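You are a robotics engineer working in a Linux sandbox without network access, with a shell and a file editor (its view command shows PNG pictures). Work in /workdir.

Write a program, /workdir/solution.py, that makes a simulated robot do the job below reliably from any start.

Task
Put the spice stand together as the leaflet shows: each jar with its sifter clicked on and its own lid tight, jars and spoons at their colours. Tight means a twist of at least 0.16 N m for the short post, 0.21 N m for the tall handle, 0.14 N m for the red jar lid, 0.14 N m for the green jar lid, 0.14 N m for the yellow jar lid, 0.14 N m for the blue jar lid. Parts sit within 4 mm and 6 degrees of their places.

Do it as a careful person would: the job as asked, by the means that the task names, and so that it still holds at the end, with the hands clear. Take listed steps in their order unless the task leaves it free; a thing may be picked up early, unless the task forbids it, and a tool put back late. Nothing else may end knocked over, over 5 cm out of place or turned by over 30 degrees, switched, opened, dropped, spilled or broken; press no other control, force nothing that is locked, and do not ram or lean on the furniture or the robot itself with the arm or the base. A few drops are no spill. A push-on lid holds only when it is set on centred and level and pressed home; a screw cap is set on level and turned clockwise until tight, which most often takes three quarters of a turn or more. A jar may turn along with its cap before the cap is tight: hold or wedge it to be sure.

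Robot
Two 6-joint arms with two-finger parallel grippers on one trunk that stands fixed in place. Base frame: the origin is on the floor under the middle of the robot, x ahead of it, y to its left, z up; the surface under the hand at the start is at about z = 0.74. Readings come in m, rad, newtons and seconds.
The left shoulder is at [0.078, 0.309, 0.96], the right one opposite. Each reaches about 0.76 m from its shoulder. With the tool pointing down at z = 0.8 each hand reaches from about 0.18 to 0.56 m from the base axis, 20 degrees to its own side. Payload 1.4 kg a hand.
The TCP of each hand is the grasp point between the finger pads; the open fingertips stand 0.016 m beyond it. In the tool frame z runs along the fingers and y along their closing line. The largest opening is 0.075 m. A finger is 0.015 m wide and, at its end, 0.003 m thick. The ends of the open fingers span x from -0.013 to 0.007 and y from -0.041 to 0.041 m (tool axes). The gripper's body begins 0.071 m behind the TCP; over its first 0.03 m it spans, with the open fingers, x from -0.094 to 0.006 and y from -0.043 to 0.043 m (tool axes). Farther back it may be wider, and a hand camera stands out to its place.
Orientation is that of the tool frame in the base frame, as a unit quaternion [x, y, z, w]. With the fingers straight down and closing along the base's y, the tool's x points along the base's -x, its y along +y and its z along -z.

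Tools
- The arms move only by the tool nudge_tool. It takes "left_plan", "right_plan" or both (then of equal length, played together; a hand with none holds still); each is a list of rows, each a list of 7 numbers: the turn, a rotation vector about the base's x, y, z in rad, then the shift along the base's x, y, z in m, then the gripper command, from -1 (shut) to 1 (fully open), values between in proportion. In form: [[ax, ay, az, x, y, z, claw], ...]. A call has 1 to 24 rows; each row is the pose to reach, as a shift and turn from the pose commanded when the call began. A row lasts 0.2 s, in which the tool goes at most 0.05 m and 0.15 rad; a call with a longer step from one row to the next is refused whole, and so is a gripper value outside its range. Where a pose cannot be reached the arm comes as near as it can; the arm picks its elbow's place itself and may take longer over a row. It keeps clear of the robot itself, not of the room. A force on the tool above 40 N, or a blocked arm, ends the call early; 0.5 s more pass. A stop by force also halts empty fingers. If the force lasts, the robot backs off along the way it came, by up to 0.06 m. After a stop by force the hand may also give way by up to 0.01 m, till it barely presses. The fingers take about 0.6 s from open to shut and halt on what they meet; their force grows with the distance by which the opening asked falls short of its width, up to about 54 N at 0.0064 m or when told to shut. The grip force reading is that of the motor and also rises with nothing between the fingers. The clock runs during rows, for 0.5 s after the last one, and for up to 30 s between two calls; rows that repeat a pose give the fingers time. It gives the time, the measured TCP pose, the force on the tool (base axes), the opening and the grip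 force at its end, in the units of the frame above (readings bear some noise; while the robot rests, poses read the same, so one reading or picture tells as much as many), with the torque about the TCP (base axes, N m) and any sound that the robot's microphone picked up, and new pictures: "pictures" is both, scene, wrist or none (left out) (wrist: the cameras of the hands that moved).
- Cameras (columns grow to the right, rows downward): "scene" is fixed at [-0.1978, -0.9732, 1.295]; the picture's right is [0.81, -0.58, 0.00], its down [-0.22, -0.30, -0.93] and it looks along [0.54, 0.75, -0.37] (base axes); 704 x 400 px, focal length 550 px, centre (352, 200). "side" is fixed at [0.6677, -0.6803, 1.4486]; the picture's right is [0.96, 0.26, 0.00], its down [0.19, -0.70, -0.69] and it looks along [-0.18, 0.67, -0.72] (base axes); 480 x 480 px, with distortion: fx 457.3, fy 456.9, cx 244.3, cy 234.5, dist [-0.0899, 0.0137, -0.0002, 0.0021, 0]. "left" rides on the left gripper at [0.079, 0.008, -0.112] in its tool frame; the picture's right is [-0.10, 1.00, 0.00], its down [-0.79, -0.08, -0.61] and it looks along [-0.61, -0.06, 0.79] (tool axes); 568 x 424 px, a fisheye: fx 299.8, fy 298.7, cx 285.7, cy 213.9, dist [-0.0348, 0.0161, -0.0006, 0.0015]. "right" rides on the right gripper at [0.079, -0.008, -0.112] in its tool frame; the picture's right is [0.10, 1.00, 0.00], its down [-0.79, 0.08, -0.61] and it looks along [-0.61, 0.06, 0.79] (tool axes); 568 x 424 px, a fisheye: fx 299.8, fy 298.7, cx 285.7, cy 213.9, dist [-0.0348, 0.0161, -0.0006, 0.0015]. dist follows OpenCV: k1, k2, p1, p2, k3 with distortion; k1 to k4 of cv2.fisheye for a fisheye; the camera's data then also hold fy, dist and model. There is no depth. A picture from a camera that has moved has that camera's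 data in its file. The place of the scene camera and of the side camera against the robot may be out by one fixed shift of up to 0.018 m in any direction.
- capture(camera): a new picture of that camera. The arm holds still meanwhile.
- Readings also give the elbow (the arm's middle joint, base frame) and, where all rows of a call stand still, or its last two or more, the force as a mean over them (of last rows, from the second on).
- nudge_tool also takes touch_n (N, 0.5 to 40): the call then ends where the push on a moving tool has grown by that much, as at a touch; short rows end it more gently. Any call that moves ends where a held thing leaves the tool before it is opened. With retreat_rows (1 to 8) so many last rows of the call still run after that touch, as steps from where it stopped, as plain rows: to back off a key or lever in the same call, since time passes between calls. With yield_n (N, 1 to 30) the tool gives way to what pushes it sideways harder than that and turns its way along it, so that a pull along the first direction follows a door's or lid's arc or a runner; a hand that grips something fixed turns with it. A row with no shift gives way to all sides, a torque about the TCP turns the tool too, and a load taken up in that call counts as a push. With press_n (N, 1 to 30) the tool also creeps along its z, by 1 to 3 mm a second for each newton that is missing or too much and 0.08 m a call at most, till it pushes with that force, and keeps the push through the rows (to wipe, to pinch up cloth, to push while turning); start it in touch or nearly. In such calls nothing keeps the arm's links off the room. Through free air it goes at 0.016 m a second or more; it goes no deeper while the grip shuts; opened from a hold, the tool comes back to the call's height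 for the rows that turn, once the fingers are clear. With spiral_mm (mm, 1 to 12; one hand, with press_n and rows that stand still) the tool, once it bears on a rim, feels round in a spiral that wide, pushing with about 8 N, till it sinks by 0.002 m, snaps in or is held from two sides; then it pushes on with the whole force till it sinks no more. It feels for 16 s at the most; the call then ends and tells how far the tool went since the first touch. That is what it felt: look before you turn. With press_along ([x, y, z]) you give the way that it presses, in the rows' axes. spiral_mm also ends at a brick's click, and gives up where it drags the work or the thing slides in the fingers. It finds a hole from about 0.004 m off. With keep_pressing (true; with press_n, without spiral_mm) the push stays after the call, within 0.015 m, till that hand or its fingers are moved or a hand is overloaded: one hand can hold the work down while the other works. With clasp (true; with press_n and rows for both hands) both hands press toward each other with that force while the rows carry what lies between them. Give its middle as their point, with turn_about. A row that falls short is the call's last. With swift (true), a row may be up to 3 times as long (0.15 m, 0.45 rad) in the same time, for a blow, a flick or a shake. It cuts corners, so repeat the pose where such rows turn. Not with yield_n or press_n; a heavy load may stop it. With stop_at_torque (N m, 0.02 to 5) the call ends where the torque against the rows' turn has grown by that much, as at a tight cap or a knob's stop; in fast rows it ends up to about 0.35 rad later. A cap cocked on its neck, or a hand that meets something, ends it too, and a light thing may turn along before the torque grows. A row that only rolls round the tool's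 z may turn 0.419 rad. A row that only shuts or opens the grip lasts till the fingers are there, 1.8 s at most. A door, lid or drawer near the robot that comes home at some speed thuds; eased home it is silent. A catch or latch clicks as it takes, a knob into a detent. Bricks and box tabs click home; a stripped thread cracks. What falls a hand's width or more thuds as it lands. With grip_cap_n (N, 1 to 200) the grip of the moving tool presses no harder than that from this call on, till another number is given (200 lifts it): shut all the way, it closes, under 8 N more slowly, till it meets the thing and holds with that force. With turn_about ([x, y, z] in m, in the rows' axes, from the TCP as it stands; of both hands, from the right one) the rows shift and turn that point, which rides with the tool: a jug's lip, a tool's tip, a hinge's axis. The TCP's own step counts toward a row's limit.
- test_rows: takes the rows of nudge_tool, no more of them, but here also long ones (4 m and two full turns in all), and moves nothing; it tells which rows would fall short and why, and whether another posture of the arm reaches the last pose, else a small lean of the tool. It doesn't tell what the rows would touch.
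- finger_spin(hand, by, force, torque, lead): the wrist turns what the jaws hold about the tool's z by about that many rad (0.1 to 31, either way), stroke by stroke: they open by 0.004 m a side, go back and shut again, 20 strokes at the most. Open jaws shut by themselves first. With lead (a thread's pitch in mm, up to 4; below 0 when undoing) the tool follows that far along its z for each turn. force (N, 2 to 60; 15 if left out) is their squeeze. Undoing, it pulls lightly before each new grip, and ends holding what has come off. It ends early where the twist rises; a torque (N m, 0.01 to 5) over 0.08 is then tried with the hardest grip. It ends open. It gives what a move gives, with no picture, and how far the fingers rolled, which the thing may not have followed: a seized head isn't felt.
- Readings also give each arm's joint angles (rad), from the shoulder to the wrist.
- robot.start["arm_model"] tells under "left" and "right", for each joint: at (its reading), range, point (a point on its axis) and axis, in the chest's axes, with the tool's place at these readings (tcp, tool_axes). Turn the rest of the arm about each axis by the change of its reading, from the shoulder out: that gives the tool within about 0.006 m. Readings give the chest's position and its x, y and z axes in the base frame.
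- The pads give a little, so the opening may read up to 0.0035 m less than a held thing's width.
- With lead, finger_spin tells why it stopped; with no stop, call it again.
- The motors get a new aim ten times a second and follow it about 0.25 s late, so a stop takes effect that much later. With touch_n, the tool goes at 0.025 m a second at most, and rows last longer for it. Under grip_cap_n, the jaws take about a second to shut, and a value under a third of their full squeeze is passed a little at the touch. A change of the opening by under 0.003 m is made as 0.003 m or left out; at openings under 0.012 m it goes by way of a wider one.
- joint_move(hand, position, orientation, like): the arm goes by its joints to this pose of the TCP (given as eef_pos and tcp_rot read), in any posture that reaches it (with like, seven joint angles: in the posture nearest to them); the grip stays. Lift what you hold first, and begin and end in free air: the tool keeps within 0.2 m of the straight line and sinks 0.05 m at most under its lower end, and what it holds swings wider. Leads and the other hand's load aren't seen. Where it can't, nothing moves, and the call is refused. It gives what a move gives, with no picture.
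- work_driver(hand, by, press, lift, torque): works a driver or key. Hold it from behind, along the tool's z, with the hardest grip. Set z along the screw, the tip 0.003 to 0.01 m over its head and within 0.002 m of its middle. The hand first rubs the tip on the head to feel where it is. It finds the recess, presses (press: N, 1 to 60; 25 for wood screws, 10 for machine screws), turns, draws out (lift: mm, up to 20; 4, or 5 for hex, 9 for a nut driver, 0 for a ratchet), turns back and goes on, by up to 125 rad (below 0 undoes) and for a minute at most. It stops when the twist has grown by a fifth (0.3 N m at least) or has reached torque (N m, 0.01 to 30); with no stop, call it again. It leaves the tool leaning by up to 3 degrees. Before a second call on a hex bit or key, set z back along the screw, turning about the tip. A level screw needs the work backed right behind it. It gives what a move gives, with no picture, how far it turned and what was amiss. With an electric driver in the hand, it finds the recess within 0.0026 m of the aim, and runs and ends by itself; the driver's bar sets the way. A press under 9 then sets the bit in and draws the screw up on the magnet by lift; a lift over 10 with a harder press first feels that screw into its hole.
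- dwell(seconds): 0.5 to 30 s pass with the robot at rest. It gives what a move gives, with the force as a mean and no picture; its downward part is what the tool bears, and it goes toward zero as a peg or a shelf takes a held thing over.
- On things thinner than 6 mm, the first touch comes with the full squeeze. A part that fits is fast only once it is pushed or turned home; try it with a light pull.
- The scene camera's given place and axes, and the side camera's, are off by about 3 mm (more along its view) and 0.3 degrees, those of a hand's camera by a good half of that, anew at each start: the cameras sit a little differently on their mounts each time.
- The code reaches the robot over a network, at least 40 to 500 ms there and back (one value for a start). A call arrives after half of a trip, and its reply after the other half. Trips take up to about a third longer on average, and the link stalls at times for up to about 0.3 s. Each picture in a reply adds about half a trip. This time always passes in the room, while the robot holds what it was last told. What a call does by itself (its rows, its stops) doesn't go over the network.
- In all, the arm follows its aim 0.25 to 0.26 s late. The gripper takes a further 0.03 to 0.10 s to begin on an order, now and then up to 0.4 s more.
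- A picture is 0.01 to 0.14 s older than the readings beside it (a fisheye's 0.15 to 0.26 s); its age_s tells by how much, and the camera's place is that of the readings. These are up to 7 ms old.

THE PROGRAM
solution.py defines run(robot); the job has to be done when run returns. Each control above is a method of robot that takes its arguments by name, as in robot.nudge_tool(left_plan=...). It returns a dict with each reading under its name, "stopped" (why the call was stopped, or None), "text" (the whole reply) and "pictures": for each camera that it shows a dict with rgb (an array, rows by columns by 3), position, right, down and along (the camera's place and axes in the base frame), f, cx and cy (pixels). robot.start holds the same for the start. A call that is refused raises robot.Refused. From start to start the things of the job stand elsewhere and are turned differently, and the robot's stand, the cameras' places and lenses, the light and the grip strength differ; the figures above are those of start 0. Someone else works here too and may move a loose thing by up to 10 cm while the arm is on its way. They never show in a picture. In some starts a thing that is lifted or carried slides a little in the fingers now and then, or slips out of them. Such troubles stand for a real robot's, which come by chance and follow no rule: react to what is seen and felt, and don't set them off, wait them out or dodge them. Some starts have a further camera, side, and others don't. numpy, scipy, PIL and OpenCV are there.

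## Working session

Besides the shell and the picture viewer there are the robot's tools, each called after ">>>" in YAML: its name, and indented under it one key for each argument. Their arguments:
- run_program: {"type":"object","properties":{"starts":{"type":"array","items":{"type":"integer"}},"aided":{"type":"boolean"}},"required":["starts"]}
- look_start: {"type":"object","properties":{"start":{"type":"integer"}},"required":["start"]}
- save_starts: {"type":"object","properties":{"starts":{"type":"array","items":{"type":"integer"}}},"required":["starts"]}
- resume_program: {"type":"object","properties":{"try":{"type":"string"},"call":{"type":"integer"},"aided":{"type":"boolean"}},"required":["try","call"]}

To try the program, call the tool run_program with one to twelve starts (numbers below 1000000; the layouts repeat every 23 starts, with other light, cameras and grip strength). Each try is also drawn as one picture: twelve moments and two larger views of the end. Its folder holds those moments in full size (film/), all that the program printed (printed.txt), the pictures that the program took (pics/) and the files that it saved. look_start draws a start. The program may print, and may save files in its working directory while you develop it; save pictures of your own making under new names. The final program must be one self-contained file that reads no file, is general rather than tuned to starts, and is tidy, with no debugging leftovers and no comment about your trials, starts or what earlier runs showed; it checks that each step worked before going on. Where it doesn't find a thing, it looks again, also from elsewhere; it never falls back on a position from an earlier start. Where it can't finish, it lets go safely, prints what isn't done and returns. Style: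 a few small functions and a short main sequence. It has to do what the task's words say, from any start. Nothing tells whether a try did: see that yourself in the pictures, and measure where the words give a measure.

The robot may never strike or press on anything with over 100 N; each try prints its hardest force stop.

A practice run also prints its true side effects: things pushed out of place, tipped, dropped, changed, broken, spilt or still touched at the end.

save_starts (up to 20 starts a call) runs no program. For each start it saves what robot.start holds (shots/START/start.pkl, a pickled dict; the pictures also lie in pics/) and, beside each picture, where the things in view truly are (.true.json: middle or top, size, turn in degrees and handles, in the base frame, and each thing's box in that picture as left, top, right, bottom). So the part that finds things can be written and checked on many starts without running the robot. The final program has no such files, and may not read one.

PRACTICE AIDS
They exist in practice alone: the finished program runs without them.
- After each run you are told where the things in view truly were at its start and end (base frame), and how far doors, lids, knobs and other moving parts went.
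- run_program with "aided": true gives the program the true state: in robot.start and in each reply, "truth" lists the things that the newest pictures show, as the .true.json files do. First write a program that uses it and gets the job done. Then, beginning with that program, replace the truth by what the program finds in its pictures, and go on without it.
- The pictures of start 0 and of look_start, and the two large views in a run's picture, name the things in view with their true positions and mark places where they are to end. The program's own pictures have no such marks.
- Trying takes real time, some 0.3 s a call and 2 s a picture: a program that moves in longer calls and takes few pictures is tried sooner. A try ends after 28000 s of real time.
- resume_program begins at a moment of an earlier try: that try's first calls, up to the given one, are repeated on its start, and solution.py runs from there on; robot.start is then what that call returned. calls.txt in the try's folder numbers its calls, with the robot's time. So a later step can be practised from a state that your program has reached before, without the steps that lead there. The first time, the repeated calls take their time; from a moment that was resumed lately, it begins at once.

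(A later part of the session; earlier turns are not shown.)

```bash
cd /workdir && cat src/d_scene.py
```

```text
# ---------------------------------------------------------------- what the robot knows

DEG = np.pi / 180
ARM_SPREAD = np.r_[np.array([0.5, 0.7, 0.7, 1.3, 1.4, 3]) * DEG,      # joint offsets
                   np.array([0, 1, 1, 5, 5, 0]) * DEG,                # sag per metre of lever
                   np.array([0.15, 0.1, 0.1, 0.15, 0.2, 0.3]) * DEG,  # backlash
                   np.array([0.1, 0.1, 0.1, 0.2, 0.2, 0.25]) * DEG,   # what differs from posture to posture
                   np.full(3, 0.25 * DEG), np.full(3, 1.5 * MM)]      # the camera on its mount
CLUES = {"base": [("white", 45, 15 * MM * Z, 3)],      # shade, size of its patch, where it is on the part, tries
         "plate": [("blue", 22, HOLES["blue"] + PLATE_TOP * Z, 6)],
         "lid": [(None, 14, 20 * MM * Z, 4)],
         "sifter": [("white", 11, 9 * MM * Z, 6)],
         "jar": [(None, 16, 55 * MM * Z, 4)],
         "spoon": [(None, 12, 65 * MM * Z, 4)],
         "handle": [("wood", 14, 48 * MM * Z, 8)],
         "post": [("wood", 11, 25 * MM * Z, 4), ("white", 5, 52 * MM * Z, 5)]}
GRID = np.stack(np.meshgrid(np.arange(0.1, 0.9, 0.004), np.arange(-0.6, 0.6, 0.004), [0], indexing="ij"), -1)[:, :, 0]


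def sigma(tilt, yaw, slide, height):
    return np.array([tilt * DEG, tilt * DEG, yaw * DEG, slide * MM, slide * MM, height * MM])


class Table:
    parent, slot = None, slice(0, 6)

    def __init__(self):
        self.local = shift([0.5, 0, TABLE])

    @property
    def pose(self):
        return self.local

    def spot(self, xy, yaw=0.0):
        """The pose on the table top under this point."""
        return self.pose @ shift([*(xy[:2] - self.pose[:2, 3]), 0]) @ about(Z, yaw)


class Scene:
    """The arms' calibration and the poses of all parts, kept by one Kalman filter."""

    def __init__(self, arms):
        self.arms, self.table = arms, Table()
        self.base, self.plate, self.post, self.handle = (Part(k) for k in ("base", "plate", "post", "handle"))
        self.jars, self.lids, self.spoons = ([Part(k, c) for c in COLOURS] for k in ("jar", "lid", "spoon"))
        self.sifters = [Part("sifter") for _ in COLOURS]
        self.all = [self.base, self.plate, *self.lids, *self.sifters, *self.jars, *self.spoons, self.handle, self.post]
        for k, arm in enumerate(arms):
            arm.slot = slice(6 + 30 * k, 36 + 30 * k)
        for k, part in enumerate(self.all):
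            part.slot = slice(66 + 6 * k, 72 + 6 * k)
        self.spread = np.diag(np.r_[sigma(0.05, 1, 10, 2), ARM_SPREAD, ARM_SPREAD, np.zeros(6 * len(self.all))] ** 2)

    @property
    def known(self):
        return [part for part in self.all if part.parent]

    def put(self, part, pose, parent, doubt, at=None):
        """Says where a part is and what it rests on or is held by."""
        part.parent, part.local, part.misses = parent, inv(parent.pose) @ pose, 0
        self.spread[part.slot] = self.spread[:, part.slot] = 0
        self.loosen(part, doubt, at)

    def loosen(self, part, doubt, at=None):
        """Allows for a motion of the part, given in the frame at."""
        root = adjoint(inv(part.pose) @ (shift(part.middle) if at is None else at)) * doubt
        self.spread[part.slot, part.slot] += root @ root.T

    def influence(self, thing):
        """How the filter's state moves a part or a hand, in the base frame."""
        S = np.zeros((6, len(self.spread)))
        if thing in self.arms:
            S[:, thing.slot][:, :24] = screws(thing.side, thing.q) @ thing.slack(thing.q, thing.lean)
        elif thing:
            S = self.influence(thing.parent)
            S[:, thing.slot] = adjoint(thing.pose)
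        return S

    def seen_from(self, view, part):
        """How the filter's state moves a part against the camera, in the part's frame."""
        S, arm = self.influence(part), view.arm
        S[:, arm.slot] -= np.c_[screws(arm.side, view.q) @ arm.slack(view.q, view.lean), adjoint(view.pose)]
        S = adjoint(inv(part.pose)) @ S
        S[2] *= not part.round
        return S

    def correct(self, H, miss, noise):
        gain = np.linalg.solve(H @ self.spread @ H.T + noise, H @ self.spread).T
        step = gain @ miss
        self.spread -= gain @ H @ self.spread
        self.spread = (self.spread + self.spread.T) / 2
        for arm in self.arms:
            arm.error = arm.error + step[arm.slot]
        for thing in self.known + [self.table]:
            thing.local = thing.local @ twist(step[thing.slot])

    def rods(self, but=None):
        return np.vstack([np.zeros((0, 9))] + [part.rods() for part in self.known if part is not but])

    def measure(self, view, part):
        """Fits one part to a picture. Gives the share of its edges that were found, or None if it is out of sight."""
        S, others = self.seen_from(view, part), self.rods(but=part)
        spread, step = S @ self.spread @ S.T, np.zeros(6)
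        for narrow in (1, 0.2, 0):
            outline = Outline(view, part, part.pose @ twist(step), others)
            if len(outline) < 14:
                return None
            if narrow:
                step = step + best_step([outline], spread * narrow)
        offset, found = outline.edges()
        J = np.einsum("mi,mij->mj", outline.normal, outline.slope)
        miss, sight = offset + J @ step, apply(inv(part.pose), view.pose[:3, 3])
        scale = view.focal[0] / norm(sight) * MM
        shared = np.c_[np.full(len(J), 0.3 + 0.12 * scale), 0.25 * outline.normal, 0.003 * J[:, 3:] @ sight,
                       J @ adjoint(shift(part.height / 2 * Z)) * sigma(0.25, 0.2, 0.12, 0.12)]
        model, trust = J @ spread @ J.T + shared @ shared.T, found * 1.0
        for width in (2.0, 1.2, 0.9, 0.9):
            noise = (0.6 + 0.15 * scale) ** 2 / (trust + 1e-6)
            left = noise * np.linalg.solve(model + np.diag(noise), miss)
            trust = found / (1 + (left / width / (0.8 + 0.15 * scale)) ** 2) ** 2
        support = (trust > 0.3).mean()
        if support >= 0.5:
            self.correct(J @ S, miss, shared @ shared.T + np.diag(noise))
            view.place()
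        return support

    def absorb(self, view, first=None):
        """Takes in all that a picture shows. Gives, for each part in sight, the share of its edges found."""
        arm = view.arm
        fade, local = arm.fade(view.q), np.arange(arm.slot.start + 18, arm.slot.start + 24)
        self.spread[local] *= fade
        self.spread[:, local] *= fade
        self.spread[local, local] += ARM_SPREAD[18:24] ** 2 * (1.1 - fade ** 2)
        arm.error[18:24] *= fade
        arm.seen_at = view.q
        view.place()
        support = {}
        for part in sorted(self.known, key=lambda p: (p.kind in ("post", "handle", "jar"), p is first)):
            if norm(part.middle - view.pose[:3, 3]) < 0.5:
                share = self.measure(view, part)
                if share is not None:
                    support[part] = share
        return support

    def calibrate(self, views):
        """Finds the joints' offsets from spots that several pictures show alike."""
        sift, features, pairs = cv2.SIFT_create(500, contrastThreshold=0.03), [], []
        for view in views:
            grey = cv2.cvtColor(view.rgb, cv2.COLOR_RGB2GRAY)
            bright = cv2.erode((cv2.blur(grey, (7, 7)) > 60).astype(np.uint8), np.ones((5, 5)))
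            bright[int(0.75 * len(grey)):] = 0
            spots, looks = sift.detectAndCompute(grey, bright)
            if len(spots) > 10:
                rays = view.rays(np.array([s.pt for s in spots]) - 0.25)
                pairs += [(views.index(view), k, *rays[a.queryIdx], *others[a.trainIdx])
                          for k, others, their in features for a, b in cv2.BFMatcher().knnMatch(looks, their, 2)
                          if a.distance < 0.7 * b.distance]
                features.append((views.index(view), rays, looks))
        pairs = np.array(pairs)
        scale = np.tile(ARM_SPREAD * (np.arange(30) // 6 != 3), 2)
        free = np.flatnonzero(scale)

        def misses(x):
            for arm, error in zip(self.arms, (np.eye(60)[:, free] @ x * scale).reshape(2, 30)):
                arm.error = error
            for view in views:
                view.place()
            A, B = np.array([view.pose for view in views])[pairs[:, :2].T.astype(int)]
            a, b = (np.einsum("nij,nj->ni", T[:, :3, :3], pairs[:, k:k + 3]) for T, k in ((A, 2), (B, 5)))
            line = unit(A[:, :3, 3] - B[:, :3, 3])
            return (np.cross(a, b) * line).sum(1) / np.hypot(norm(np.cross(line, a)), norm(np.cross(line, b)))

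        x = np.zeros(len(free))
        for width in (0.06, 0.03, 0.015, 0.008, 0.005, 0.004):
            miss = misses(x)
            J = np.transpose([(misses(x + 0.01 * step) - miss) * 100 for step in np.eye(len(x))])
            weight = 1 / (1 + (miss / width) ** 2) ** 2
            weight *= 60 / weight.sum() / 0.003 ** 2
            spread = np.linalg.inv(J.T * weight @ J + np.eye(len(x)))
            x = x - spread @ (J.T * weight @ miss + x)
        misses(x)
        self.spread[np.ix_(free + 6, free + 6)] = spread * np.outer(scale[free], scale[free])

    def clues(self, part, views, shade, size, height, count):
        """The likeliest places for a patch of this shade, in a top view made from all pictures."""
        points = GRID + height * Z
        total, seen = np.zeros((2, *GRID.shape[:2]), np.float32)
        for view in views:
            picture = view.shades[..., SHADES.index(shade)].astype(np.float32) / 255
            if shade == "wood":
                picture = cv2.erode(picture, np.ones((5, 5))) * norm(view.edges[1].astype(np.float32)) / 127
            free = (view.shades[..., -1] > 200).astype(np.uint8)
            free[int(0.62 * len(free)):] = 0
            for other in self.known:
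                if other is not part:
                    hull = cv2.convexHull(view.pixels(apply(other.pose, other.shape.skin)).astype(np.int32))
                    cv2.fillConvexPoly(free, hull, 0)
            pixels = view.pixels(points).astype(np.float32)
            free = cv2.remap(cv2.erode(free, np.ones((7, 7))), pixels, None, cv2.INTER_NEAREST)
            weight = (norm(points - view.pose[:3, 3]) / 0.3) ** -3 * free
            total += weight * cv2.remap(picture, pixels, None, cv2.INTER_LINEAR)
            seen += weight
        top = total / (seen + 0.1)
        heat = cv2.GaussianBlur(top, (0, 0), size / 4) - (0.8 + 1 / size) * cv2.GaussianBlur(top, (0, 0), size / 1.8)
        places = []
        for _ in range(count):
            places.append(points.reshape(-1, 3)[heat.argmax()])
            heat[norm(points - places[-1]) < max(2.2 * size, 25) * MM] = -1
        return places

    def rate(self, part, pose, views, doubt):
        """Moves a supposed pose onto the edges of several pictures. Gives the evidence, which has to come
        from all sides of the part, and the better pose."""
        others = self.rods(but=part)
        outlines = [o for o in (Outline(view, part, pose, others, 40) for view in views) if len(o) > 8]
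        if not outlines:
            return 0.0, pose
        root = adjoint(inv(pose) @ shift(apply(pose, part.height / 2 * Z))) * doubt
        root[2] *= not part.round
        step = best_step(outlines, root @ root.T)
        evidence = np.concatenate([o.match(step[None], 1)[0] for o in outlines])
        rows = np.vstack([o.rows for o in outlines])
        sides = (rows[:, 1] > 0) + 2 * np.minimum(rows[:, 2] / part.height * 3, 2).astype(int) * (pose[2, 2] < 0.7)
        counts = np.bincount(sides)
        means = np.maximum(np.bincount(sides, evidence) + 0.3, 0.3) / (counts + 4)
        return np.exp(np.average(np.log(means), weights=np.minimum(counts, 12))), pose @ twist(step)

    def find(self, part, views):
        """Searches the pictures for a loose part."""
        rest = shift(12 * MM * Z * (part.kind == "plate")) @ part.rest()
        yaws = circle(12 if part.kind in ("plate", "post", "handle", "spoon") else 1)
        found = []
        for shade, size, mark, count in CLUES[part.kind]:
            mark = apply(rest, mark)
            for place in self.clues(part, views, shade or part.colour, size, self.table.pose[2, 3] + mark[2], count):
                near = sorted((v for v in views if v.shows(place[None] + 0.01 * Z, self.rods(but=part))[0]),
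                              key=lambda v: norm(v.pose[:3, 3] - place))[:5]
                slide = 18 if part.kind in ("spoon", "handle") else min(size, 13)
                for yaw in yaws:
                    pose = self.table.spot(place, yaw) @ shift(mark * [-1, -1, 0]) @ rest
                    found.append((*self.rate(part, pose, near[:3], sigma(0, 10, slide, 0)), near))
        for doubt, keep in ((sigma(0, 6, 6, 0), 10), (sigma(0, 3, 2, 0), 5), (sigma(0, 1, 1, 0), 3)):
            doubt = doubt + sigma(3, 0, 0, 2) * (part.kind == "plate")
            found = sorted(found, key=lambda f: -f[0])[:keep]
            found = [(*self.rate(part, self.settled(part, pose), near, doubt), near) for _, pose, near in found]
        found.sort(key=lambda f: -f[0])
        self.found = found
        evidence, pose, _ = found[0]
        self.put(part, self.settled(part, pose), self.table,
                 sigma(4, 3, 3, 3) if part.kind == "plate" else sigma(0.2, 4, 3, 0.2))
        return evidence

    def settled(self, part, pose):
        """The nearest pose in which a loose part rests on the table."""
        if part.kind == "plate":
            return pose
        axis = pose[:3, 2]
        return self.table.spot(apply(pose, part.height / 2 * Z), np.arctan2(-axis[1], -axis[0])) @ part.rest()
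```

```bash
cd /workdir && cat src/e_arm.py src/g_hands.py
```

```text
# ---------------------------------------------------------------- moving an arm

STIFFNESS = np.array([80, 80, 80, 10, 10, 10.0])    # N m per rad between a joint and its aim
DRAG = np.array([4, 14, 10, 9, 8, 6]) / 1000        # rad by which a moving joint trails its aim
OPEN = 75 * MM


class Trouble(Exception):
    """A step did not go as planned."""


def stride(A, B):
    """The way from one pose to another, in the longest rows that the robot takes."""
    return np.maximum(norm(B[..., :3, 3] - A[..., :3, 3]) / 0.045, norm(rotvec(inv(A) @ B)) / 0.135)


def between(A, B, count):
    """Poses on the straight line from A to B."""
    share = np.arange(1, count + 1)[:, None] / count
    return frame(A[:3, :3] @ turn(share * rotvec(inv(A) @ B)), A[:3, 3] + share * (B - A)[:3, 3])


class Arm:
    """One arm. Its readings q differ from the true joint angles by the calibration in error."""
    parent = None

    def __init__(self, robot, hand):
        self.robot, self.hand, self.side = robot, hand, 1 if hand == "left" else -1
        self.error, self.lean, self.seen_at = np.zeros(30), np.zeros(6), np.full(6, 9.0)
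        self.q, self.bias, self.opening, self.load = None, np.zeros(6), OPEN, None
        self.read(robot.start)
        self.aim = self.q

    def read(self, reply):
        q = np.delete(reply[self.hand + "_joint angles"], 2)
        point = fk(self.side, q)[:3, 3]
        J = jacobian(self.side, q, point)
        q = q + J.T @ np.linalg.solve(J @ J.T + 0.15 ** 2 * np.eye(3), reply[self.hand + "_eef_pos"] - point)
        if self.q is not None:
            self.lean = np.clip(self.lean + (q - self.q) / 0.004, -1, 1)
        self.q, self.gap, self.reply = q, reply[self.hand + "_finger_gap"], reply

    def fade(self, q):
        return np.exp(-norm(q - self.seen_at) / 0.4)

    def slack(self, q, lean):
        lever = jacobian(self.side, q, apply(fk(self.side, q), np.array([-0.04, 0, -0.1])))[2]
        return np.hstack([np.eye(6), np.diag(lever), np.diag(lean), np.eye(6) * self.fade(q)])

    def true(self, q):
        return q + self.slack(q, self.lean) @ self.error[:24]

    @property
    def pose(self):
        return fk(self.side, self.true(self.q))

    def reading(self, pose):
        """The joint readings at which the tool truly has this pose."""
        q = ik(self.side, pose)[0]
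        return 2 * q - self.true(q)

    def reset(self):
        """In free air: makes sure of what the joints aim at."""
        pose = fk(self.side, self.q)
        try:
            self.read(self.robot.joint_move(hand=self.hand, position=pose[:3, 3].tolist(),
                                            orientation=Rotation.from_matrix(pose[:3, :3]).as_quat().tolist(),
                                            like=np.insert(self.q, 2, 0).tolist()))
            self.aim = ik(self.side, pose)[0]
        except self.robot.Refused:
            self.aim = self.q

    def send(self, aims, openings=None, pictures="none", **options):
        """Plays the joints' aims as rows. Gives the reason for a stop, if there was one."""
        rows, last = [], self.aim
        for q, opening in zip(aims, [self.opening] * len(aims) if openings is None else openings):
            count = int(1.1 * stride(fk(self.side, last), fk(self.side, q)) + 1)
            rows += [[*step, 2 * opening / OPEN - 1] for step in np.linspace(last, q, count + 1)[1:]]
            last, self.opening = q, opening
        for batch in np.array_split(rows, (len(rows) + 23) // 24):
            start, poses = fk(self.side, self.aim), fk(self.side, batch[:, :6])
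            plan = np.c_[rotvec(poses[:, :3, :3] @ start[:3, :3].T), (poses - start)[:, :3, 3], batch[:, 6]]
            self.read(self.robot.nudge_tool(**{self.hand + "_plan": plan.tolist()}, pictures=pictures, **options))
            if self.reply["stopped"]:
                return self.reply["stopped"]
            self.aim = batch[-1, :6]
        return None

    def aims(self, path, pace):
        """Aims that lead the joints along a path, ahead of them by their friction."""
        aims, last = [], self.q
        for q in path:
            lead = DRAG * np.clip((q - last) / 0.001, -1, 1)
            count = int(stride(fk(self.side, last), fk(self.side, q)) / pace + 1)
            aims += list(np.linspace(last, q, count + 1)[1:] + lead + self.bias)
            last = q
        return aims

    def drive(self, path, pace=0.8):
        """Goes through free air along joint readings, and learns by how much it falls short."""
        aims = self.aims(path, pace)
        if self.send(aims + aims[-1:]):
            self.reset()
            raise Trouble(f"the {self.hand} arm was stopped")
        self.bias = np.clip(self.bias + 0.4 * (path[-1] - self.q), -0.04, 0.04)

    def line(self, pose, step=0.4):
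        start = self.pose
        return [self.reading(T) for T in between(start, pose, int(stride(start, pose) / step + 1))]

    def glide(self, pose, pace=0.5):
        self.drive(self.line(pose), pace)

    def settle(self, pose, point=np.zeros(3), within=0.8 * MM):
        """Glides to a pose, and tries again till a point of the tool frame stands where it should."""
        for _ in range(6):
            self.glide(pose, 0.3)
            if norm((apply(self.pose, point) - apply(pose, point)) * [1, 1, 0.4]) < within:
                break

    def push(self, poses, force, torque=np.zeros(3), pace=0.2, **options):
        """Goes through poses in touch with something, bearing on it with a force at the TCP and a torque."""
        aims = []
        for q, pose in zip(self.aims([self.reading(T) for T in poses], 99), poses):
            wrench = np.r_[torque + np.cross(pose[:3, 3], force), force]
            aims.append(q + screws(self.side, q).T @ wrench / STIFFNESS)
        count = int(stride(fk(self.side, self.aim), fk(self.side, aims[0])) / pace + 1)
        return self.send([*np.linspace(self.aim, aims[0], count + 1)[1:], *aims[1:], aims[-1]], **options)

    def relax(self):
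        """Stops bearing on anything."""
        self.send([self.q + self.bias] * 2)

    def jaws(self, opening, force=None):
        self.opening = opening
        self.send([self.aim] * 3, **({"grip_cap_n": force} if force else {}))

    def picture(self):
        self.send([self.aim], pictures="wrist")
        return View(self, self.reply["pictures"][self.hand])


# ---------------------------------------------------------------- looking and handling

PARK = (0.24, 0.34, 1.0, 0, 0, 0)       # x, y to the arm's own side, z, heading from outward, pitch, roll
LOOKOUTS = [(0.28, 0.20, 1.00, 0, 0, 0), (0.38, 0.29, 1.02, 0, 0.35, 0.5), (0.48, 0.22, 1.00, 0, 0.55, -0.4),
            (0.48, 0.08, 0.99, 0, 0.5, 0.3), (0.37, 0.03, 0.98, -0.5, 0.35, -0.3), (0.27, 0.06, 0.99, 0, 0.05, 0.9),
            (0.38, 0.16, 0.97, 1.0, 0.35, 0), (0.38, 0.16, 0.97, -0.8, 0.3, -0.6)]
EVIDENCE = {"sifter": 0.34, "spoon": 0.3}


def lookout(arm, x, y, z, yaw, pitch, roll):
    heading = np.arctan2(y - 0.3, x - 0.06) + yaw
    return tool_pose([x, arm.side * y, z], arm.side * heading, pitch, arm.side * roll)


class Cell:
    """The two arms, what they know of the table, and what they can do on it."""

    def __init__(self, robot):
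        self.arms = [Arm(robot, hand) for hand in ("left", "right")]
        self.scene = Scene(self.arms)
        self.planner = Planner(self.scene)

    def survey(self):
        """Looks the table over with both hands, calibrates the arms and finds the parts."""
        scene, views = self.scene, []
        for arm in self.arms:
            arm.reset()
            arm.drive([arm.reading(lookout(arm, *PARK))])
        for arm in self.arms:
            for place in LOOKOUTS:
                arm.drive([arm.reading(lookout(arm, *place))])
                views.append(arm.picture())
            arm.drive([arm.reading(lookout(arm, *PARK))])
        scene.calibrate(views)
        for part in scene.all:
            if part is scene.spoons[0]:
                for view in views:
                    scene.absorb(view)
            if scene.find(part, views) < EVIDENCE.get(part.kind, 0.2):
                part.parent = None
        self.planner.mark_out()

    def travel(self, arm, pose):
        """Takes a hand to a pose by a free way, with the other arm out of it."""
        for other in self.arms:
            parked = lookout(other, *PARK)
            if other is not arm and stride(other.pose, parked) > 1:
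                other.drive(np.repeat(self.planner.way(other, other.reading(parked)), 2, 0)[:-1])
        arm.drive(np.repeat(self.planner.way(arm, arm.reading(pose)), 2, 0)[:-1], 0.6 if arm.load else 0.8)

    def look(self, arm, part=None):
        """Takes in a picture. Gives the share of this part's edges that are where they should be."""
        if arm.load:
            self.scene.loosen(arm.load, np.r_[np.array([0.2, 1.5, 0.2]) * DEG, 1 * MM, 0.1 * MM, 1 * MM], arm.pose)
        support = self.scene.absorb(arm.picture(), part)
        for seen, share in support.items():
            seen.misses = 0 if share >= 0.5 else seen.misses + 1
        return support.get(part, 0)

    def opening(self, arm, part, tool, width):
        """The widest useful opening that keeps the fingers off the neighbours."""
        others = [other for other in self.scene.known if other is not part]
        q = ik(arm.side, tool @ shift(np.outer([0, -0.02, -0.04], Z)))[0]
        for play in (0.012, 0.008):
            gaps = self.planner.part_gaps(others, *arm_balls(arm.side, q, min(width + 2 * play, OPEN)))
            if gaps.min() > 3 * MM:
                return min(width + 2 * play, OPEN)
        return width + 2 * PLAY

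    def reach_for(self, arm, part, tool, width):
        """Brings the open fingers round a part, looking at it on the way. Where the closing line slants,
        the lower finger stays near the part and over the table, and the hand moves in as the fingers close."""
        opening = self.opening(arm, part, part.pose @ tool, width)
        slant = (part.pose @ tool)[2, 1]
        aside = shift(np.clip(3 * slant, -1, 1) * ((opening - width) / 2 - PLAY) * Y)
        arm.opening = opening
        self.travel(arm, part.pose @ tool @ aside @ shift(-0.06 * Z))
        seen = self.look(arm, part)
        arm.glide(part.pose @ tool @ aside @ shift(-0.02 * Z))
        if max(seen, self.look(arm, part)) < 0.4:
            part.misses = 9
            arm.glide(arm.pose @ shift(-0.04 * Z))
            raise Trouble(f"the {part.name} is not where it was")
        pose = part.pose @ tool
        short = pose @ shift(-self.planner.shortfall(arm, pose, width) * Z)
        if abs(slant) < 0.15:
            arm.settle(short, within=1.3 * MM)
            return
        arm.settle(short @ aside @ shift(-0.008 * Z), within=1.3 * MM)
        arm.glide(short @ aside, 0.1)
        self.look(arm, part)
        poses = [*between(short @ aside, short, 2), *between(short, pose, 3)]
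        openings = [*np.linspace(opening, width + 2 * PLAY, 3)[1:], *np.linspace(width + 2 * PLAY, width + MM, 4)[1:]]
        arm.send(arm.aims([arm.reading(T) for T in poses], 99), openings)

    def pick(self, move):
        """Takes a part and lifts it."""
        arm, part, scene = move.arm, move.part, self.scene
        ways = grips(part.kind, part.colour)
        width, point = ways.widths[move.grip], ways.points[move.grip]
        self.reach_for(arm, part, move.tool, width)
        arm.jaws(0, GRIPS[part.kind][3])
        if not -4.5 * MM < arm.gap - width < 3 * MM:
            part.misses = 9
            self.let_go(arm, width)
            raise Trouble(f"the fingers missed the {part.name}")
        local = inv(arm.pose) @ part.pose
        axis, point = local[:3, 2], apply(local, point)
        square = frame(turn(np.cross(axis, unit(axis * [1, 0, 1]))))
        local = shift(point * [1, 0, 1]) @ square @ shift(-point) @ local
        scene.put(part, arm.pose @ local, arm, np.r_[np.array([1, 4, 1]) * DEG, 2 * MM, 0.3 * MM, 2 * MM],
                  arm.pose @ shift(point))
        if not part.round:
            scene.loosen(part, sigma(0, 5, 0, 0), part.pose @ shift(ways.points[move.grip]))
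        arm.load, arm.width = part, width
        arm.glide(shift(0.03 * Z) @ arm.pose, 0.3)
        self.check_load(arm)

    def check_load(self, arm):
        """Measures how a part sits in the fingers, and notices if it has left them."""
        part = arm.load
        if arm.gap > arm.width - 5 * MM:
            if self.look(arm, part) >= 0.5:
                return
            self.scene.loosen(part, np.r_[np.array([2, 12, 2]) * DEG, 5 * MM, 0.5 * MM, 5 * MM], arm.pose)
            self.look(arm, part)
            return
        arm.load, part.parent = None, None
        raise Trouble(f"the {part.name} has left the fingers")

    def let_go(self, arm, width):
        """Opens the fingers and draws them back."""
        arm.jaws(min(width + 2 * PLAY, OPEN))
        arm.load, arm.bias = None, arm.bias * 0
        arm.glide(arm.pose @ shift(-0.05 * Z), 0.3)

    def spin_for(self, arm, goal, rise, tools=None):
        """The tool pose, in the goal's frame, in which the held part is best brought there."""
        part = arm.load
        spins = SPINS if part.round or (part.kind == "spoon" and goal[2, 2] > 0.7) else about(Z, np.arange(-1, 2) * 0.1)
        tools = spins @ inv(part.local)
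        costs, blockers = self.planner.rate(arm, part, goal @ tools, np.full(len(tools), arm.width), rise)
        costs[[bool(b) for b in blockers]] = np.inf
        if not np.isfinite(costs.min()):
            raise Trouble(f"the {part.name} cannot be put there as it is held")
        return tools[costs.argmin()]

    @staticmethod
    def fitted(arm, tool):
        """The tool pose nearest to this one that puts the held part exactly on the goal's axis."""
        D = tool @ arm.load.local
        return about(Z, np.arctan2(D[1, 0] - D[0, 1], D[0, 0] + D[1, 1])) @ inv(arm.load.local)

    def set_down(self, arm, goal):
        """Puts the held part on the table."""
        part, scene = arm.load, self.scene
        tool = self.spin_for(arm, goal, 0.03)
        self.travel(arm, shift(0.03 * Z) @ goal @ self.fitted(arm, tool))
        self.check_load(arm)
        goal = shift((scene.table.spot(goal[:3, 3]) @ part.rest(goal[2, 2] < 0.7) - goal)[2, 3] * Z) @ goal
        arm.glide(shift(0.004 * Z) @ goal @ self.fitted(arm, tool), 0.3)
        arm.push([shift(-0.001 * Z) @ goal @ self.fitted(arm, tool)], -2.0 * Z)
        arm.relax()
        pose = scene.table.spot(part.middle) @ part.rest(False) if goal[2, 2] > 0.7 else scene.settled(part, part.pose)
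        scene.put(part, pose, scene.table, sigma(0.2, 5, 3, 0.2))
        self.let_go(arm, arm.width)
        if self.look(arm, part) < 0.5:
            part.misses = 9
```

```bash
cd /workdir && cat src/f_plan.py dev/hook.py
```

```text
# ---------------------------------------------------------------- planning

SHELF_FRONT, SHELF_TOP = 0.16, 0.86      # the robot's own stand
AROUND = (0, 15, 30, 42, 53, 65, 77, 90, 105, 120, 135)
GRIPS = {   # places along the axis as (height, radius, cost), the tool's tilts, depths of the pads, grip force
    "base": ([(22, 2.8, 0)], (0, 15, 30, 42), (12,), 50),
    "post": ([(12, 13.5, 0.3), (22, 13.5, 0), (32, 13.5, 0), (53, 3, 1.5)], AROUND, (15, 9, 3), 40),
    "handle": ([(7, 11, 1.5), (36, 7.4, 0.2), (46, 7.4, 0), (56, 7.3, 0), (84, 15, 0)], AROUND, (13, 8, 3), 40),
    "plate": ([(16, 9.7, 0)], (0, 12, 24, 36, 46), (11,), 45),
    "jar": ([(64, 23, 0), (86, 18, 0.6)], (0, 12, 24, 35, 45, 55), (11, 6), 30),
    "sifter": ([(5, 18.5, 0)], (0, 10, 20, 30, 40), (13.5, 12), 25),
    "lid": ([(12, 22.9, 0)], (0, 10, 20, 30, 40, 48), (14, 11, 8), 35),
    "spoon": ([(36, 5.25, 0.8), (46, 5.25, 0.3), (56, 5.25, 0)], (55, 63, 70, 77, 90), (13, 11), 25)}
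SPINS = about(Z, circle(24))
PLAY = 5 * MM        # the least room beside each open finger
Grips = namedtuple("Grips", "tools widths costs points")
Move = namedtuple("Move", "arm part grip tool goal")


@cache
def grips(kind, colour):
    """The ways to hold a part: tool poses in its frame, by grip and by spin about the gripped axis."""
    part, (places, tilts, depths, _) = Part(kind, colour), GRIPS[kind]
    part.parent = namedtuple("Origin", "pose")(np.eye(4))
    rows = []
    for centre in SOCKETS.values() if kind == "plate" else [np.zeros(3)]:
        for height, radius, cost in places:
            for tilt in sorted({*tilts, *(-t for t in tilts)}):
                for depth in depths:
                    point = centre + height * MM * Z
                    tools = shift(point) @ SPINS @ tool_pose(np.zeros(3), 0, tilt * DEG) @ shift(-depth * MM * Z)
                    balls = hand_balls(0, 2 * radius * MM)
                    gap = (part.distance(apply(tools, balls[:, :3])) - balls[:, 3]).min(1)
                    costs = np.where(gap > -0.4 * MM, cost + 0.004 * depth ** 2, np.inf)
                    if np.isfinite(costs).any():
                        rows.append((tools, 2 * radius * MM, costs, point))
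    return Grips(*map(np.array, zip(*rows)))


class Planner:
    """Finds holds, free spots and ways that keep the arms clear of everything."""

    def __init__(self, scene):
        self.scene, self.hull = scene, np.array([[0, 0, -1.0]])

    def mark_out(self):
        """Takes the patch of table on which the parts lie as the only one known to be free."""
        points = np.vstack([apply(part.pose, part.shape.skin) for part in self.scene.known])
        self.hull = ConvexHull(cv2.approxPolyDP(cv2.convexHull(points[:, :2].astype(np.float32)), 0.004, True)[:, 0]).equations

    def beyond(self, points):
        return points[..., :2] @ self.hull[:, :2].T + self.hull[:, 2]

    def fixed_gap(self, arm, centres, radii):
        """How far balls keep from the table, from what may stand around the patch, and from the robot."""
        height, beyond = centres[..., 2] - self.scene.table.pose[2, 3], self.beyond(centres) - 0.025
        slope = (height[..., None] - 1.7 * beyond) / 2
        around = np.where(self.hull[:, 0] > 0.35, slope, np.maximum(slope, height[..., None] - 0.045)).min(-1)
        shelf = np.maximum(centres[..., 0] - SHELF_FRONT, centres[..., 2] - SHELF_TOP) - 0.005
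        other = norm(centres - [0.22, -0.34 * arm.side, 1.08]) - 0.14
        return (np.min([np.where(beyond.max(-1) > 0, around, 1), height, shelf, other], 0) - radii).min(-1)

    @staticmethod
    def part_gaps(parts, centres, radii):
        """How far balls keep from each of the parts, up to 25 mm."""
        gaps = np.full((*centres.shape[:-2], len(parts)), 0.025)
        low, high = centres.min(-2) - 0.07, centres.max(-2) + 0.07
        for k, part in enumerate(parts):
            close = ((low < part.middle + part.reach) & (high > part.middle - part.reach)).all(-1)
            points = centres[close]
            near = norm(points - part.middle) < part.reach + radii + 0.025
            gap = np.full(near.shape, np.inf)
            gap[near] = part.distance(points[near])
            gaps[close, k] = np.minimum((gap - radii).min(-1), 0.025)
        return gaps

    def gap(self, arm, q, opening, skip=None):
        """How far the arm and its load keep from everything."""
        centres, radii = arm_balls(arm.side, q, opening)
        if arm.load:
            skin = apply(fk(arm.side, q) @ arm.load.local, arm.load.shape.skin)
            centres, radii = np.concatenate([centres, skin], -2), np.r_[radii, np.zeros(skin.shape[-2])]
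        parts = [part for part in self.scene.known if part not in (arm.load, skip)]
        return np.minimum(self.fixed_gap(arm, centres, radii), self.part_gaps(parts, centres, radii).min(-1, initial=1))

    def shortfall(self, arm, tools, widths):
        """How far back from these tool poses the hand has to stay for its open fingers to clear the table."""
        tips = hand_balls(arm.side, widths + 2 * PLAY)[..., np.r_[0:3, len(FINGER):len(FINGER) + 3], :]
        low = (apply(tools, tips[..., :3])[..., 2] - tips[..., 3]).min(-1) - self.scene.table.pose[2, 3]
        return np.maximum(1 * MM - low, 0) / np.maximum(-tools[..., 2, 2], 0.2)

    def rate(self, arm, part, tools, widths, rise):
        """The cost of having the hand on a part at these tool poses, and which loose parts are in the way."""
        ways = np.stack([tools, tools @ shift(-0.025 * Z), tools @ shift(-0.06 * Z), shift(rise * Z) @ tools], 1)
        q, spare = ik(arm.side, ways)
        others = [other for other in self.scene.known if other is not part]
        costs, blocked = np.full(len(tools), np.inf), np.zeros((len(tools), len(others)), bool)
        ok = np.flatnonzero(spare.min(1) > 0.07)
        shut = self.fixed_gap(arm, *arm_balls(arm.side, q[ok, 0], widths[ok]))
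        ok = ok[shut > -0.3 * MM]
        centres, radii = arm_balls(arm.side, q[ok], widths[ok, None] + 2 * PLAY)
        body = slice(2 * len(FINGER), None)
        fixed = self.fixed_gap(arm, centres[..., body, :], radii[body]).min(1)
        gaps = self.part_gaps(others, centres, radii).min(1)
        loose = np.array([not other.done and other.kind not in ("base", "plate") for other in others])
        blocked[ok] = (gaps < 0.5 * MM) & loose
        least = np.minimum(fixed, np.where(blocked[ok], 1, gaps).min(1))
        costs[ok] = (np.where(least > 0.5 * MM, 0, np.inf) + np.maximum(1 - least / 0.008, 0) ** 2
                     + 5 * blocked[ok].sum(1) + 6 * np.maximum(0.3 - spare[ok].min(1), 0)
                     + 0.8 * (1 + tools[ok, 2, 2]) + 3 * tools[ok, 2, 1] ** 2
                     + (self.shortfall(arm, tools[ok], widths[ok]) / (3 * MM)) ** 2)
        return costs, [[others[k] for k in np.flatnonzero(row)] for row in blocked]

    def holds(self, part, pose, rise=0.03):
        """The cost of each arm, grip and spin on a part at this pose."""
        ways = grips(part.kind, part.colour)
        costs = np.full((2, *ways.costs.shape), np.inf)
        grip, spin = np.nonzero(np.isfinite(ways.costs))
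        for k, arm in enumerate(self.scene.arms):
            costs[k, grip, spin] = self.rate(arm, part, pose @ ways.tools[grip, spin], ways.widths[grip], rise)[0]
        others = [other for other in self.scene.known if other is not part]
        skin = apply(pose, part.shape.skin)
        crowding = 1 - self.part_gaps(others, skin[None], np.zeros(len(skin))).min() / 0.025
        return costs + ways.costs / 2 + crowding

    def spots(self, part, avoid, count=5):
        """Poses in which a part could wait on the table."""
        points = GRID[::3, ::3].reshape(-1, 3) + self.scene.table.pose[2, 3] * Z
        size = part.reach if part.kind in ("post", "handle", "spoon") else part.radius
        points = points[self.beyond(points).max(-1) < -0.7 * size]
        room = np.full(len(points), 0.06 + size)
        for other in self.scene.known:
            if other is not part:
                room = np.minimum(room, other.distance(points + np.clip(other.middle[2] - points[0, 2], 0, 1) * Z))
        for centre, radius in avoid:
            room = np.minimum(room, norm((points - centre)[:, :2]) - radius)
        reach = np.min([norm((points - shoulder(side))[:, :2]) for side in (1, -1)], 0)
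        merit = np.where(room > size + 0.006, room - 0.4 * np.maximum(np.abs(reach - 0.4) - 0.06, 0), -1)
        poses = []
        while merit.max() > -1 and count:
            point, count = points[merit.argmax()], count - 1
            merit[norm(points - point) < 0.06] = -1
            if part.kind != "spoon":
                poses.append(self.scene.table.spot(point) @ part.rest(False))
            if part.kind in ("post", "handle", "spoon"):
                poses += [self.scene.table.spot(point, yaw) @ part.rest(True) for yaw in circle(6) + 0.2 * count]
        return poses

    def route(self, part, goals, rise, avoid):
        """The cheapest chain of picks and set-downs that brings a part to one of the goals."""
        def node(pose, rise=0.03):
            costs = self.holds(part, pose, rise)
            free = part.round or (part.kind == "spoon" and pose[2, 2] > 0.7)
            return pose, costs, np.broadcast_to(costs.min(2, keepdims=True), costs.shape) if free else costs

        def cheapest(chains):
            return min(chains, key=lambda chain: sum(2 + (a[2] + b[2]).min() for a, b in zip(chain, chain[1:])))

        def cost(chain):
            return sum(2 + (a[2] + b[2]).min() for a, b in zip(chain, chain[1:]))

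        first, ends = node(part.pose), [node(goal, rise) for goal in goals]
        if part.kind == "post":
            ends = [(pose, *(c + np.where(grips("post", None).widths < 0.01, np.inf, 0)[:, None] for c in costs)) for pose, *costs in ends]
        chain = cheapest([[first, end] for end in ends])
        if cost(chain) > 4.5 + first[1].min() + min(end[1].min() for end in ends):
            stops = [node(pose) for pose in self.spots(part, avoid)]
            tails = [cheapest([[stop, end] for end in ends]) for stop in stops]
            tails += [cheapest([[stop, *tail] for tail in tails]) for stop in stops]
            chain = cheapest([chain] + [[first, *tail] for tail in tails])
        if not np.isfinite(cost(chain)):
            return []
        moves, ways = [], grips(part.kind, part.colour)
        for a, b in zip(chain, chain[1:]):
            arm, grip, spin = np.unravel_index((a[1] + b[2]).argmin(), a[1].shape)
            last = b[1][arm, grip].argmin() if b[1] is not b[2] else spin
            moves.append((Move(self.scene.arms[arm], part, grip, ways.tools[grip, spin], b[0]),
                          np.stack([a[0] @ ways.tools[grip, spin], b[0] @ ways.tools[grip, last]])))
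        return moves

    def clearing(self, blocker, avoid, depth):
        """The next move that takes a part out of the way."""
        spots = self.spots(blocker, avoid, 3 if blocker.lying else 6)
        return self.next_move(blocker, spots, 0.03, avoid, depth + 1) if spots and depth < 2 else None

    def next_move(self, part, goals, rise, avoid=(), depth=0):
        """The first move on a part's way to one of the goals: its own, or that of a part in the way."""
        base = self.scene.base
        avoid = [*avoid, (base.middle, base.radius + 0.015)]
        moves, blockers = self.route(part, goals, rise, avoid), []
        for move, tools in moves:
            width = grips(part.kind, part.colour).widths[move.grip]
            blockers += sum(self.rate(move.arm, part, tools, np.full(2, width), rise)[1], [])
            centres, radii = arm_balls(move.arm.side, ik(move.arm.side, np.vstack([tools, tools @ shift(-0.06 * Z)]))[0], OPEN)
            avoid += [(c, r) for row in centres for c, r in zip(row, radii) if c[2] - r < TABLE + JAR_TOP + 0.01]
            avoid.append((apply(move.goal, part.height / 2 * Z), part.reach))
        if blockers:
            return self.clearing(blockers[0], avoid, depth)
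        return moves[0][0] if moves else None

    def way(self, arm, end):
        """Joint readings that lead over everything to those at the end."""
        def raised(q, height):
            low, high = LIMITS.T + [[0.06], [-0.06]]
            return np.clip(ik(arm.side, shift(height * Z) @ fk(arm.side, q))[0], low + [0, 0, 0.3, 0, 0, 0], high)

        def slack(corners):
            poses = fk(arm.side, np.array(corners))
            counts = (3 * stride(poses[:-1], poses[1:]) + 2).astype(int)
            path = np.vstack([np.linspace(a, b, n) for a, b, n in zip(corners, corners[1:], counts)])
            gaps = self.gap(arm, path + arm.true(end) - end, arm.gap if arm.load else arm.opening)
            poses = fk(arm.side, path)
            gone = 0.006 * np.r_[0, np.cumsum(stride(poses[:-1], poses[1:]))]
            needed = np.minimum(0.018, np.minimum(gaps[0] + gone, gaps[-1] + gone[-1] - gone) - 0.002)
            return (gaps - needed).min()

        best, most = None, -0.008
        heights = (0, 0.03, 0.06, 0.1, 0.14, 0.19, 0.25)
        for via in ([], [ik(arm.side, tool_pose([0.33, 0.2 * arm.side, 1.04], -0.35 * arm.side, 0.3))[0]]):
            for up, down in sorted(((a, b) for a in heights for b in heights), key=sum):
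                corners = [raised(arm.q, up)] * (up > 0) + via + [raised(end, down)] * (down > 0) + [end]
                spare = slack([arm.q, *corners])
                if spare >= 0:
                    return corners
                if spare > most:
                    best, most = corners, spare
        if best is None:
            raise Trouble(f"no free way for the {arm.hand} arm")
        return best
"""development only: logging, overlays, checkpoints"""
import os,pickle,time,sys
import sol
from sol import *
cv2.setNumThreads(1)
np.set_printoptions(precision=1,suppress=True,linewidth=200)
class Counted:
    def __init__(s,robot,n=0): s._r=robot; s.Refused=robot.Refused; s.start=robot.start; s.n=n; s.last=robot.start; s.truth=robot.start.get('truth'); s.t=robot.start['time_s']
    def __getattr__(s,name):
        if name.startswith('_'): raise AttributeError(name)
        def call(**kw):
            r=getattr(s._r,name)(**kw); s.n+=1; s.last=r; s.t=r.get('time_s',s.t)
            if r.get('truth') and r.get('pictures'): s.truth=r['truth']
            extra=[l for l in r['text'].split('\n') if l and not l.startswith(('left_','right_','chest','time_s','left j','right j')) and 'picture' not in l and 'camera' not in l]
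            if extra or r['stopped']: log('  robot:',r['stopped'] or '',*[l[:200] for l in extra if l not in str(r['stopped'])])
            return r
        return call
ROBOT=None
def log(*a): print(f'[{ROBOT.n} {ROBOT.t:.0f}s]',*a,flush=True)
def overlay(sc,v,sup,zoom=1.5):
    im=cv2.resize(v.rgb[...,::-1],None,fx=zoom,fy=zoom,interpolation=cv2.INTER_CUBIC)
    for p in sup:
        o=Outline(v,p,p.pose,sc.rods(but=p))
        if not len(o): continue
        off,f=o.edges()
        for u,g in zip(o.pixels,f&(abs(off)<1.3)): cv2.circle(im,tuple(((u+.5)*zoom*8-4).astype(int).tolist()),7,(255,255,0) if g else (255,0,255),-1,shift=3)
        cv2.putText(im,'%.2f'%sup[p],tuple((o.pixels.mean(0)*zoom).astype(int).tolist()),0,.4,(0,0,0),1)
    return im
_absorb=Scene.absorb
def absorb(self,view,first=None):
    before=first.pose if first is not None and first.parent else None
    sup=_absorb(self,view,first); os.makedirs('v',exist_ok=True)
    if first is not None or VERBOSE:
        im=overlay(self,view,sup); cv2.putText(im,f'{ROBOT.n} {first.name if first else ""}',(5,20),0,.7,(0,0,255),2)
        cv2.imwrite(f'v/{ROBOT.n:04d}.jpg',im,[1,85])
        if first is not None: log('  look',first.name,'%.2f'%sup.get(first,-1),'moved',(first.pose-before)[:3,3]*1e3,'%.1fdeg'%np.degrees(np.arccos(min(1,first.pose[:3,2]@before[:3,2]))),'low:',*[f'{p.name} {s:.2f}' for p,s in sup.items() if s<.5 and p is not first])
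    return sup
VERBOSE=False
Scene.absorb=absorb
def checkpoint(cell,tag):
    keep=[(a.robot,a.reply) for a in cell.arms]
    for a in cell.arms: a.robot=a.reply=None
    pickle.dump((cell,ROBOT.n),open(f'ck_{tag}.pkl','wb'))
    for a,(r,p) in zip(cell.arms,keep): a.robot,a.reply=r,p
    log('CHECKPOINT',tag)
def begin(robot,ck=None):
    global ROBOT
    if ck:
        cell,n=pickle.load(open(f'/workdir/runs/{ck}.pkl','rb')); ROBOT=Counted(robot,n)
        for a in cell.arms: a.robot=ROBOT; a.read(robot.start)
        return cell
    ROBOT=Counted(robot); return Cell(ROBOT)
def truth(name):
    return [t for t in (ROBOT.truth or []) if name in t['name']]
def describe(m):
    g=grips(m.part.kind,m.part.colour); T=m.part.pose@m.tool
    return '%s %s h%.0f tilt%.0f pitch%.0f incl%.0f -> %s %s'%(m.arm.hand[0],m.part.name,g.points[m.grip][2]*1e3,np.degrees(np.arccos(-m.tool[2,2]))*np.sign(m.tool[2,0]),np.degrees(np.arccos(-T[2,2])),np.degrees(np.arcsin(abs(T[2,1]))),'up' if m.goal[2,2]>.7 else 'lying',m.goal[:2,3].round(2).tolist())
def exerted(arm,at,moved=0):
    """force and torque about the point at, from the joints' deflection"""
    w=np.linalg.solve(screws(arm.side,arm.q).T,STIFFNESS*(arm.aim-arm.q-arm.bias-DRAG*moved))
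    return w[3:],w[:3]-np.cross(at,w[3:])
def fetch(c,part,seat,rise):
    for k in range(6):
        g=seat(); m=c.planner.next_move(part,[g],rise); log(describe(m)); c.pick(m)
        if m.goal is g: return m.arm
        c.set_down(m.arm,m.goal)
def rel(arm,seat):
    D=inv(seat)@arm.load.pose; return 'at %s tilt %.1f'%(D[:3,3]*1e3,np.degrees(np.arccos(min(1,D[2,2]))))
_settle=Arm.settle
def settle(self,pose,point=np.zeros(3),**kw):
    n=ROBOT.n; _settle(self,pose,point,**kw); log('  settle',ROBOT.n-n,(apply(self.pose,point)-apply(pose,point))*1e3,'bias',self.bias*1e3,'spare %.2f'%ik(self.side,pose)[1])
Arm.settle=settle
```

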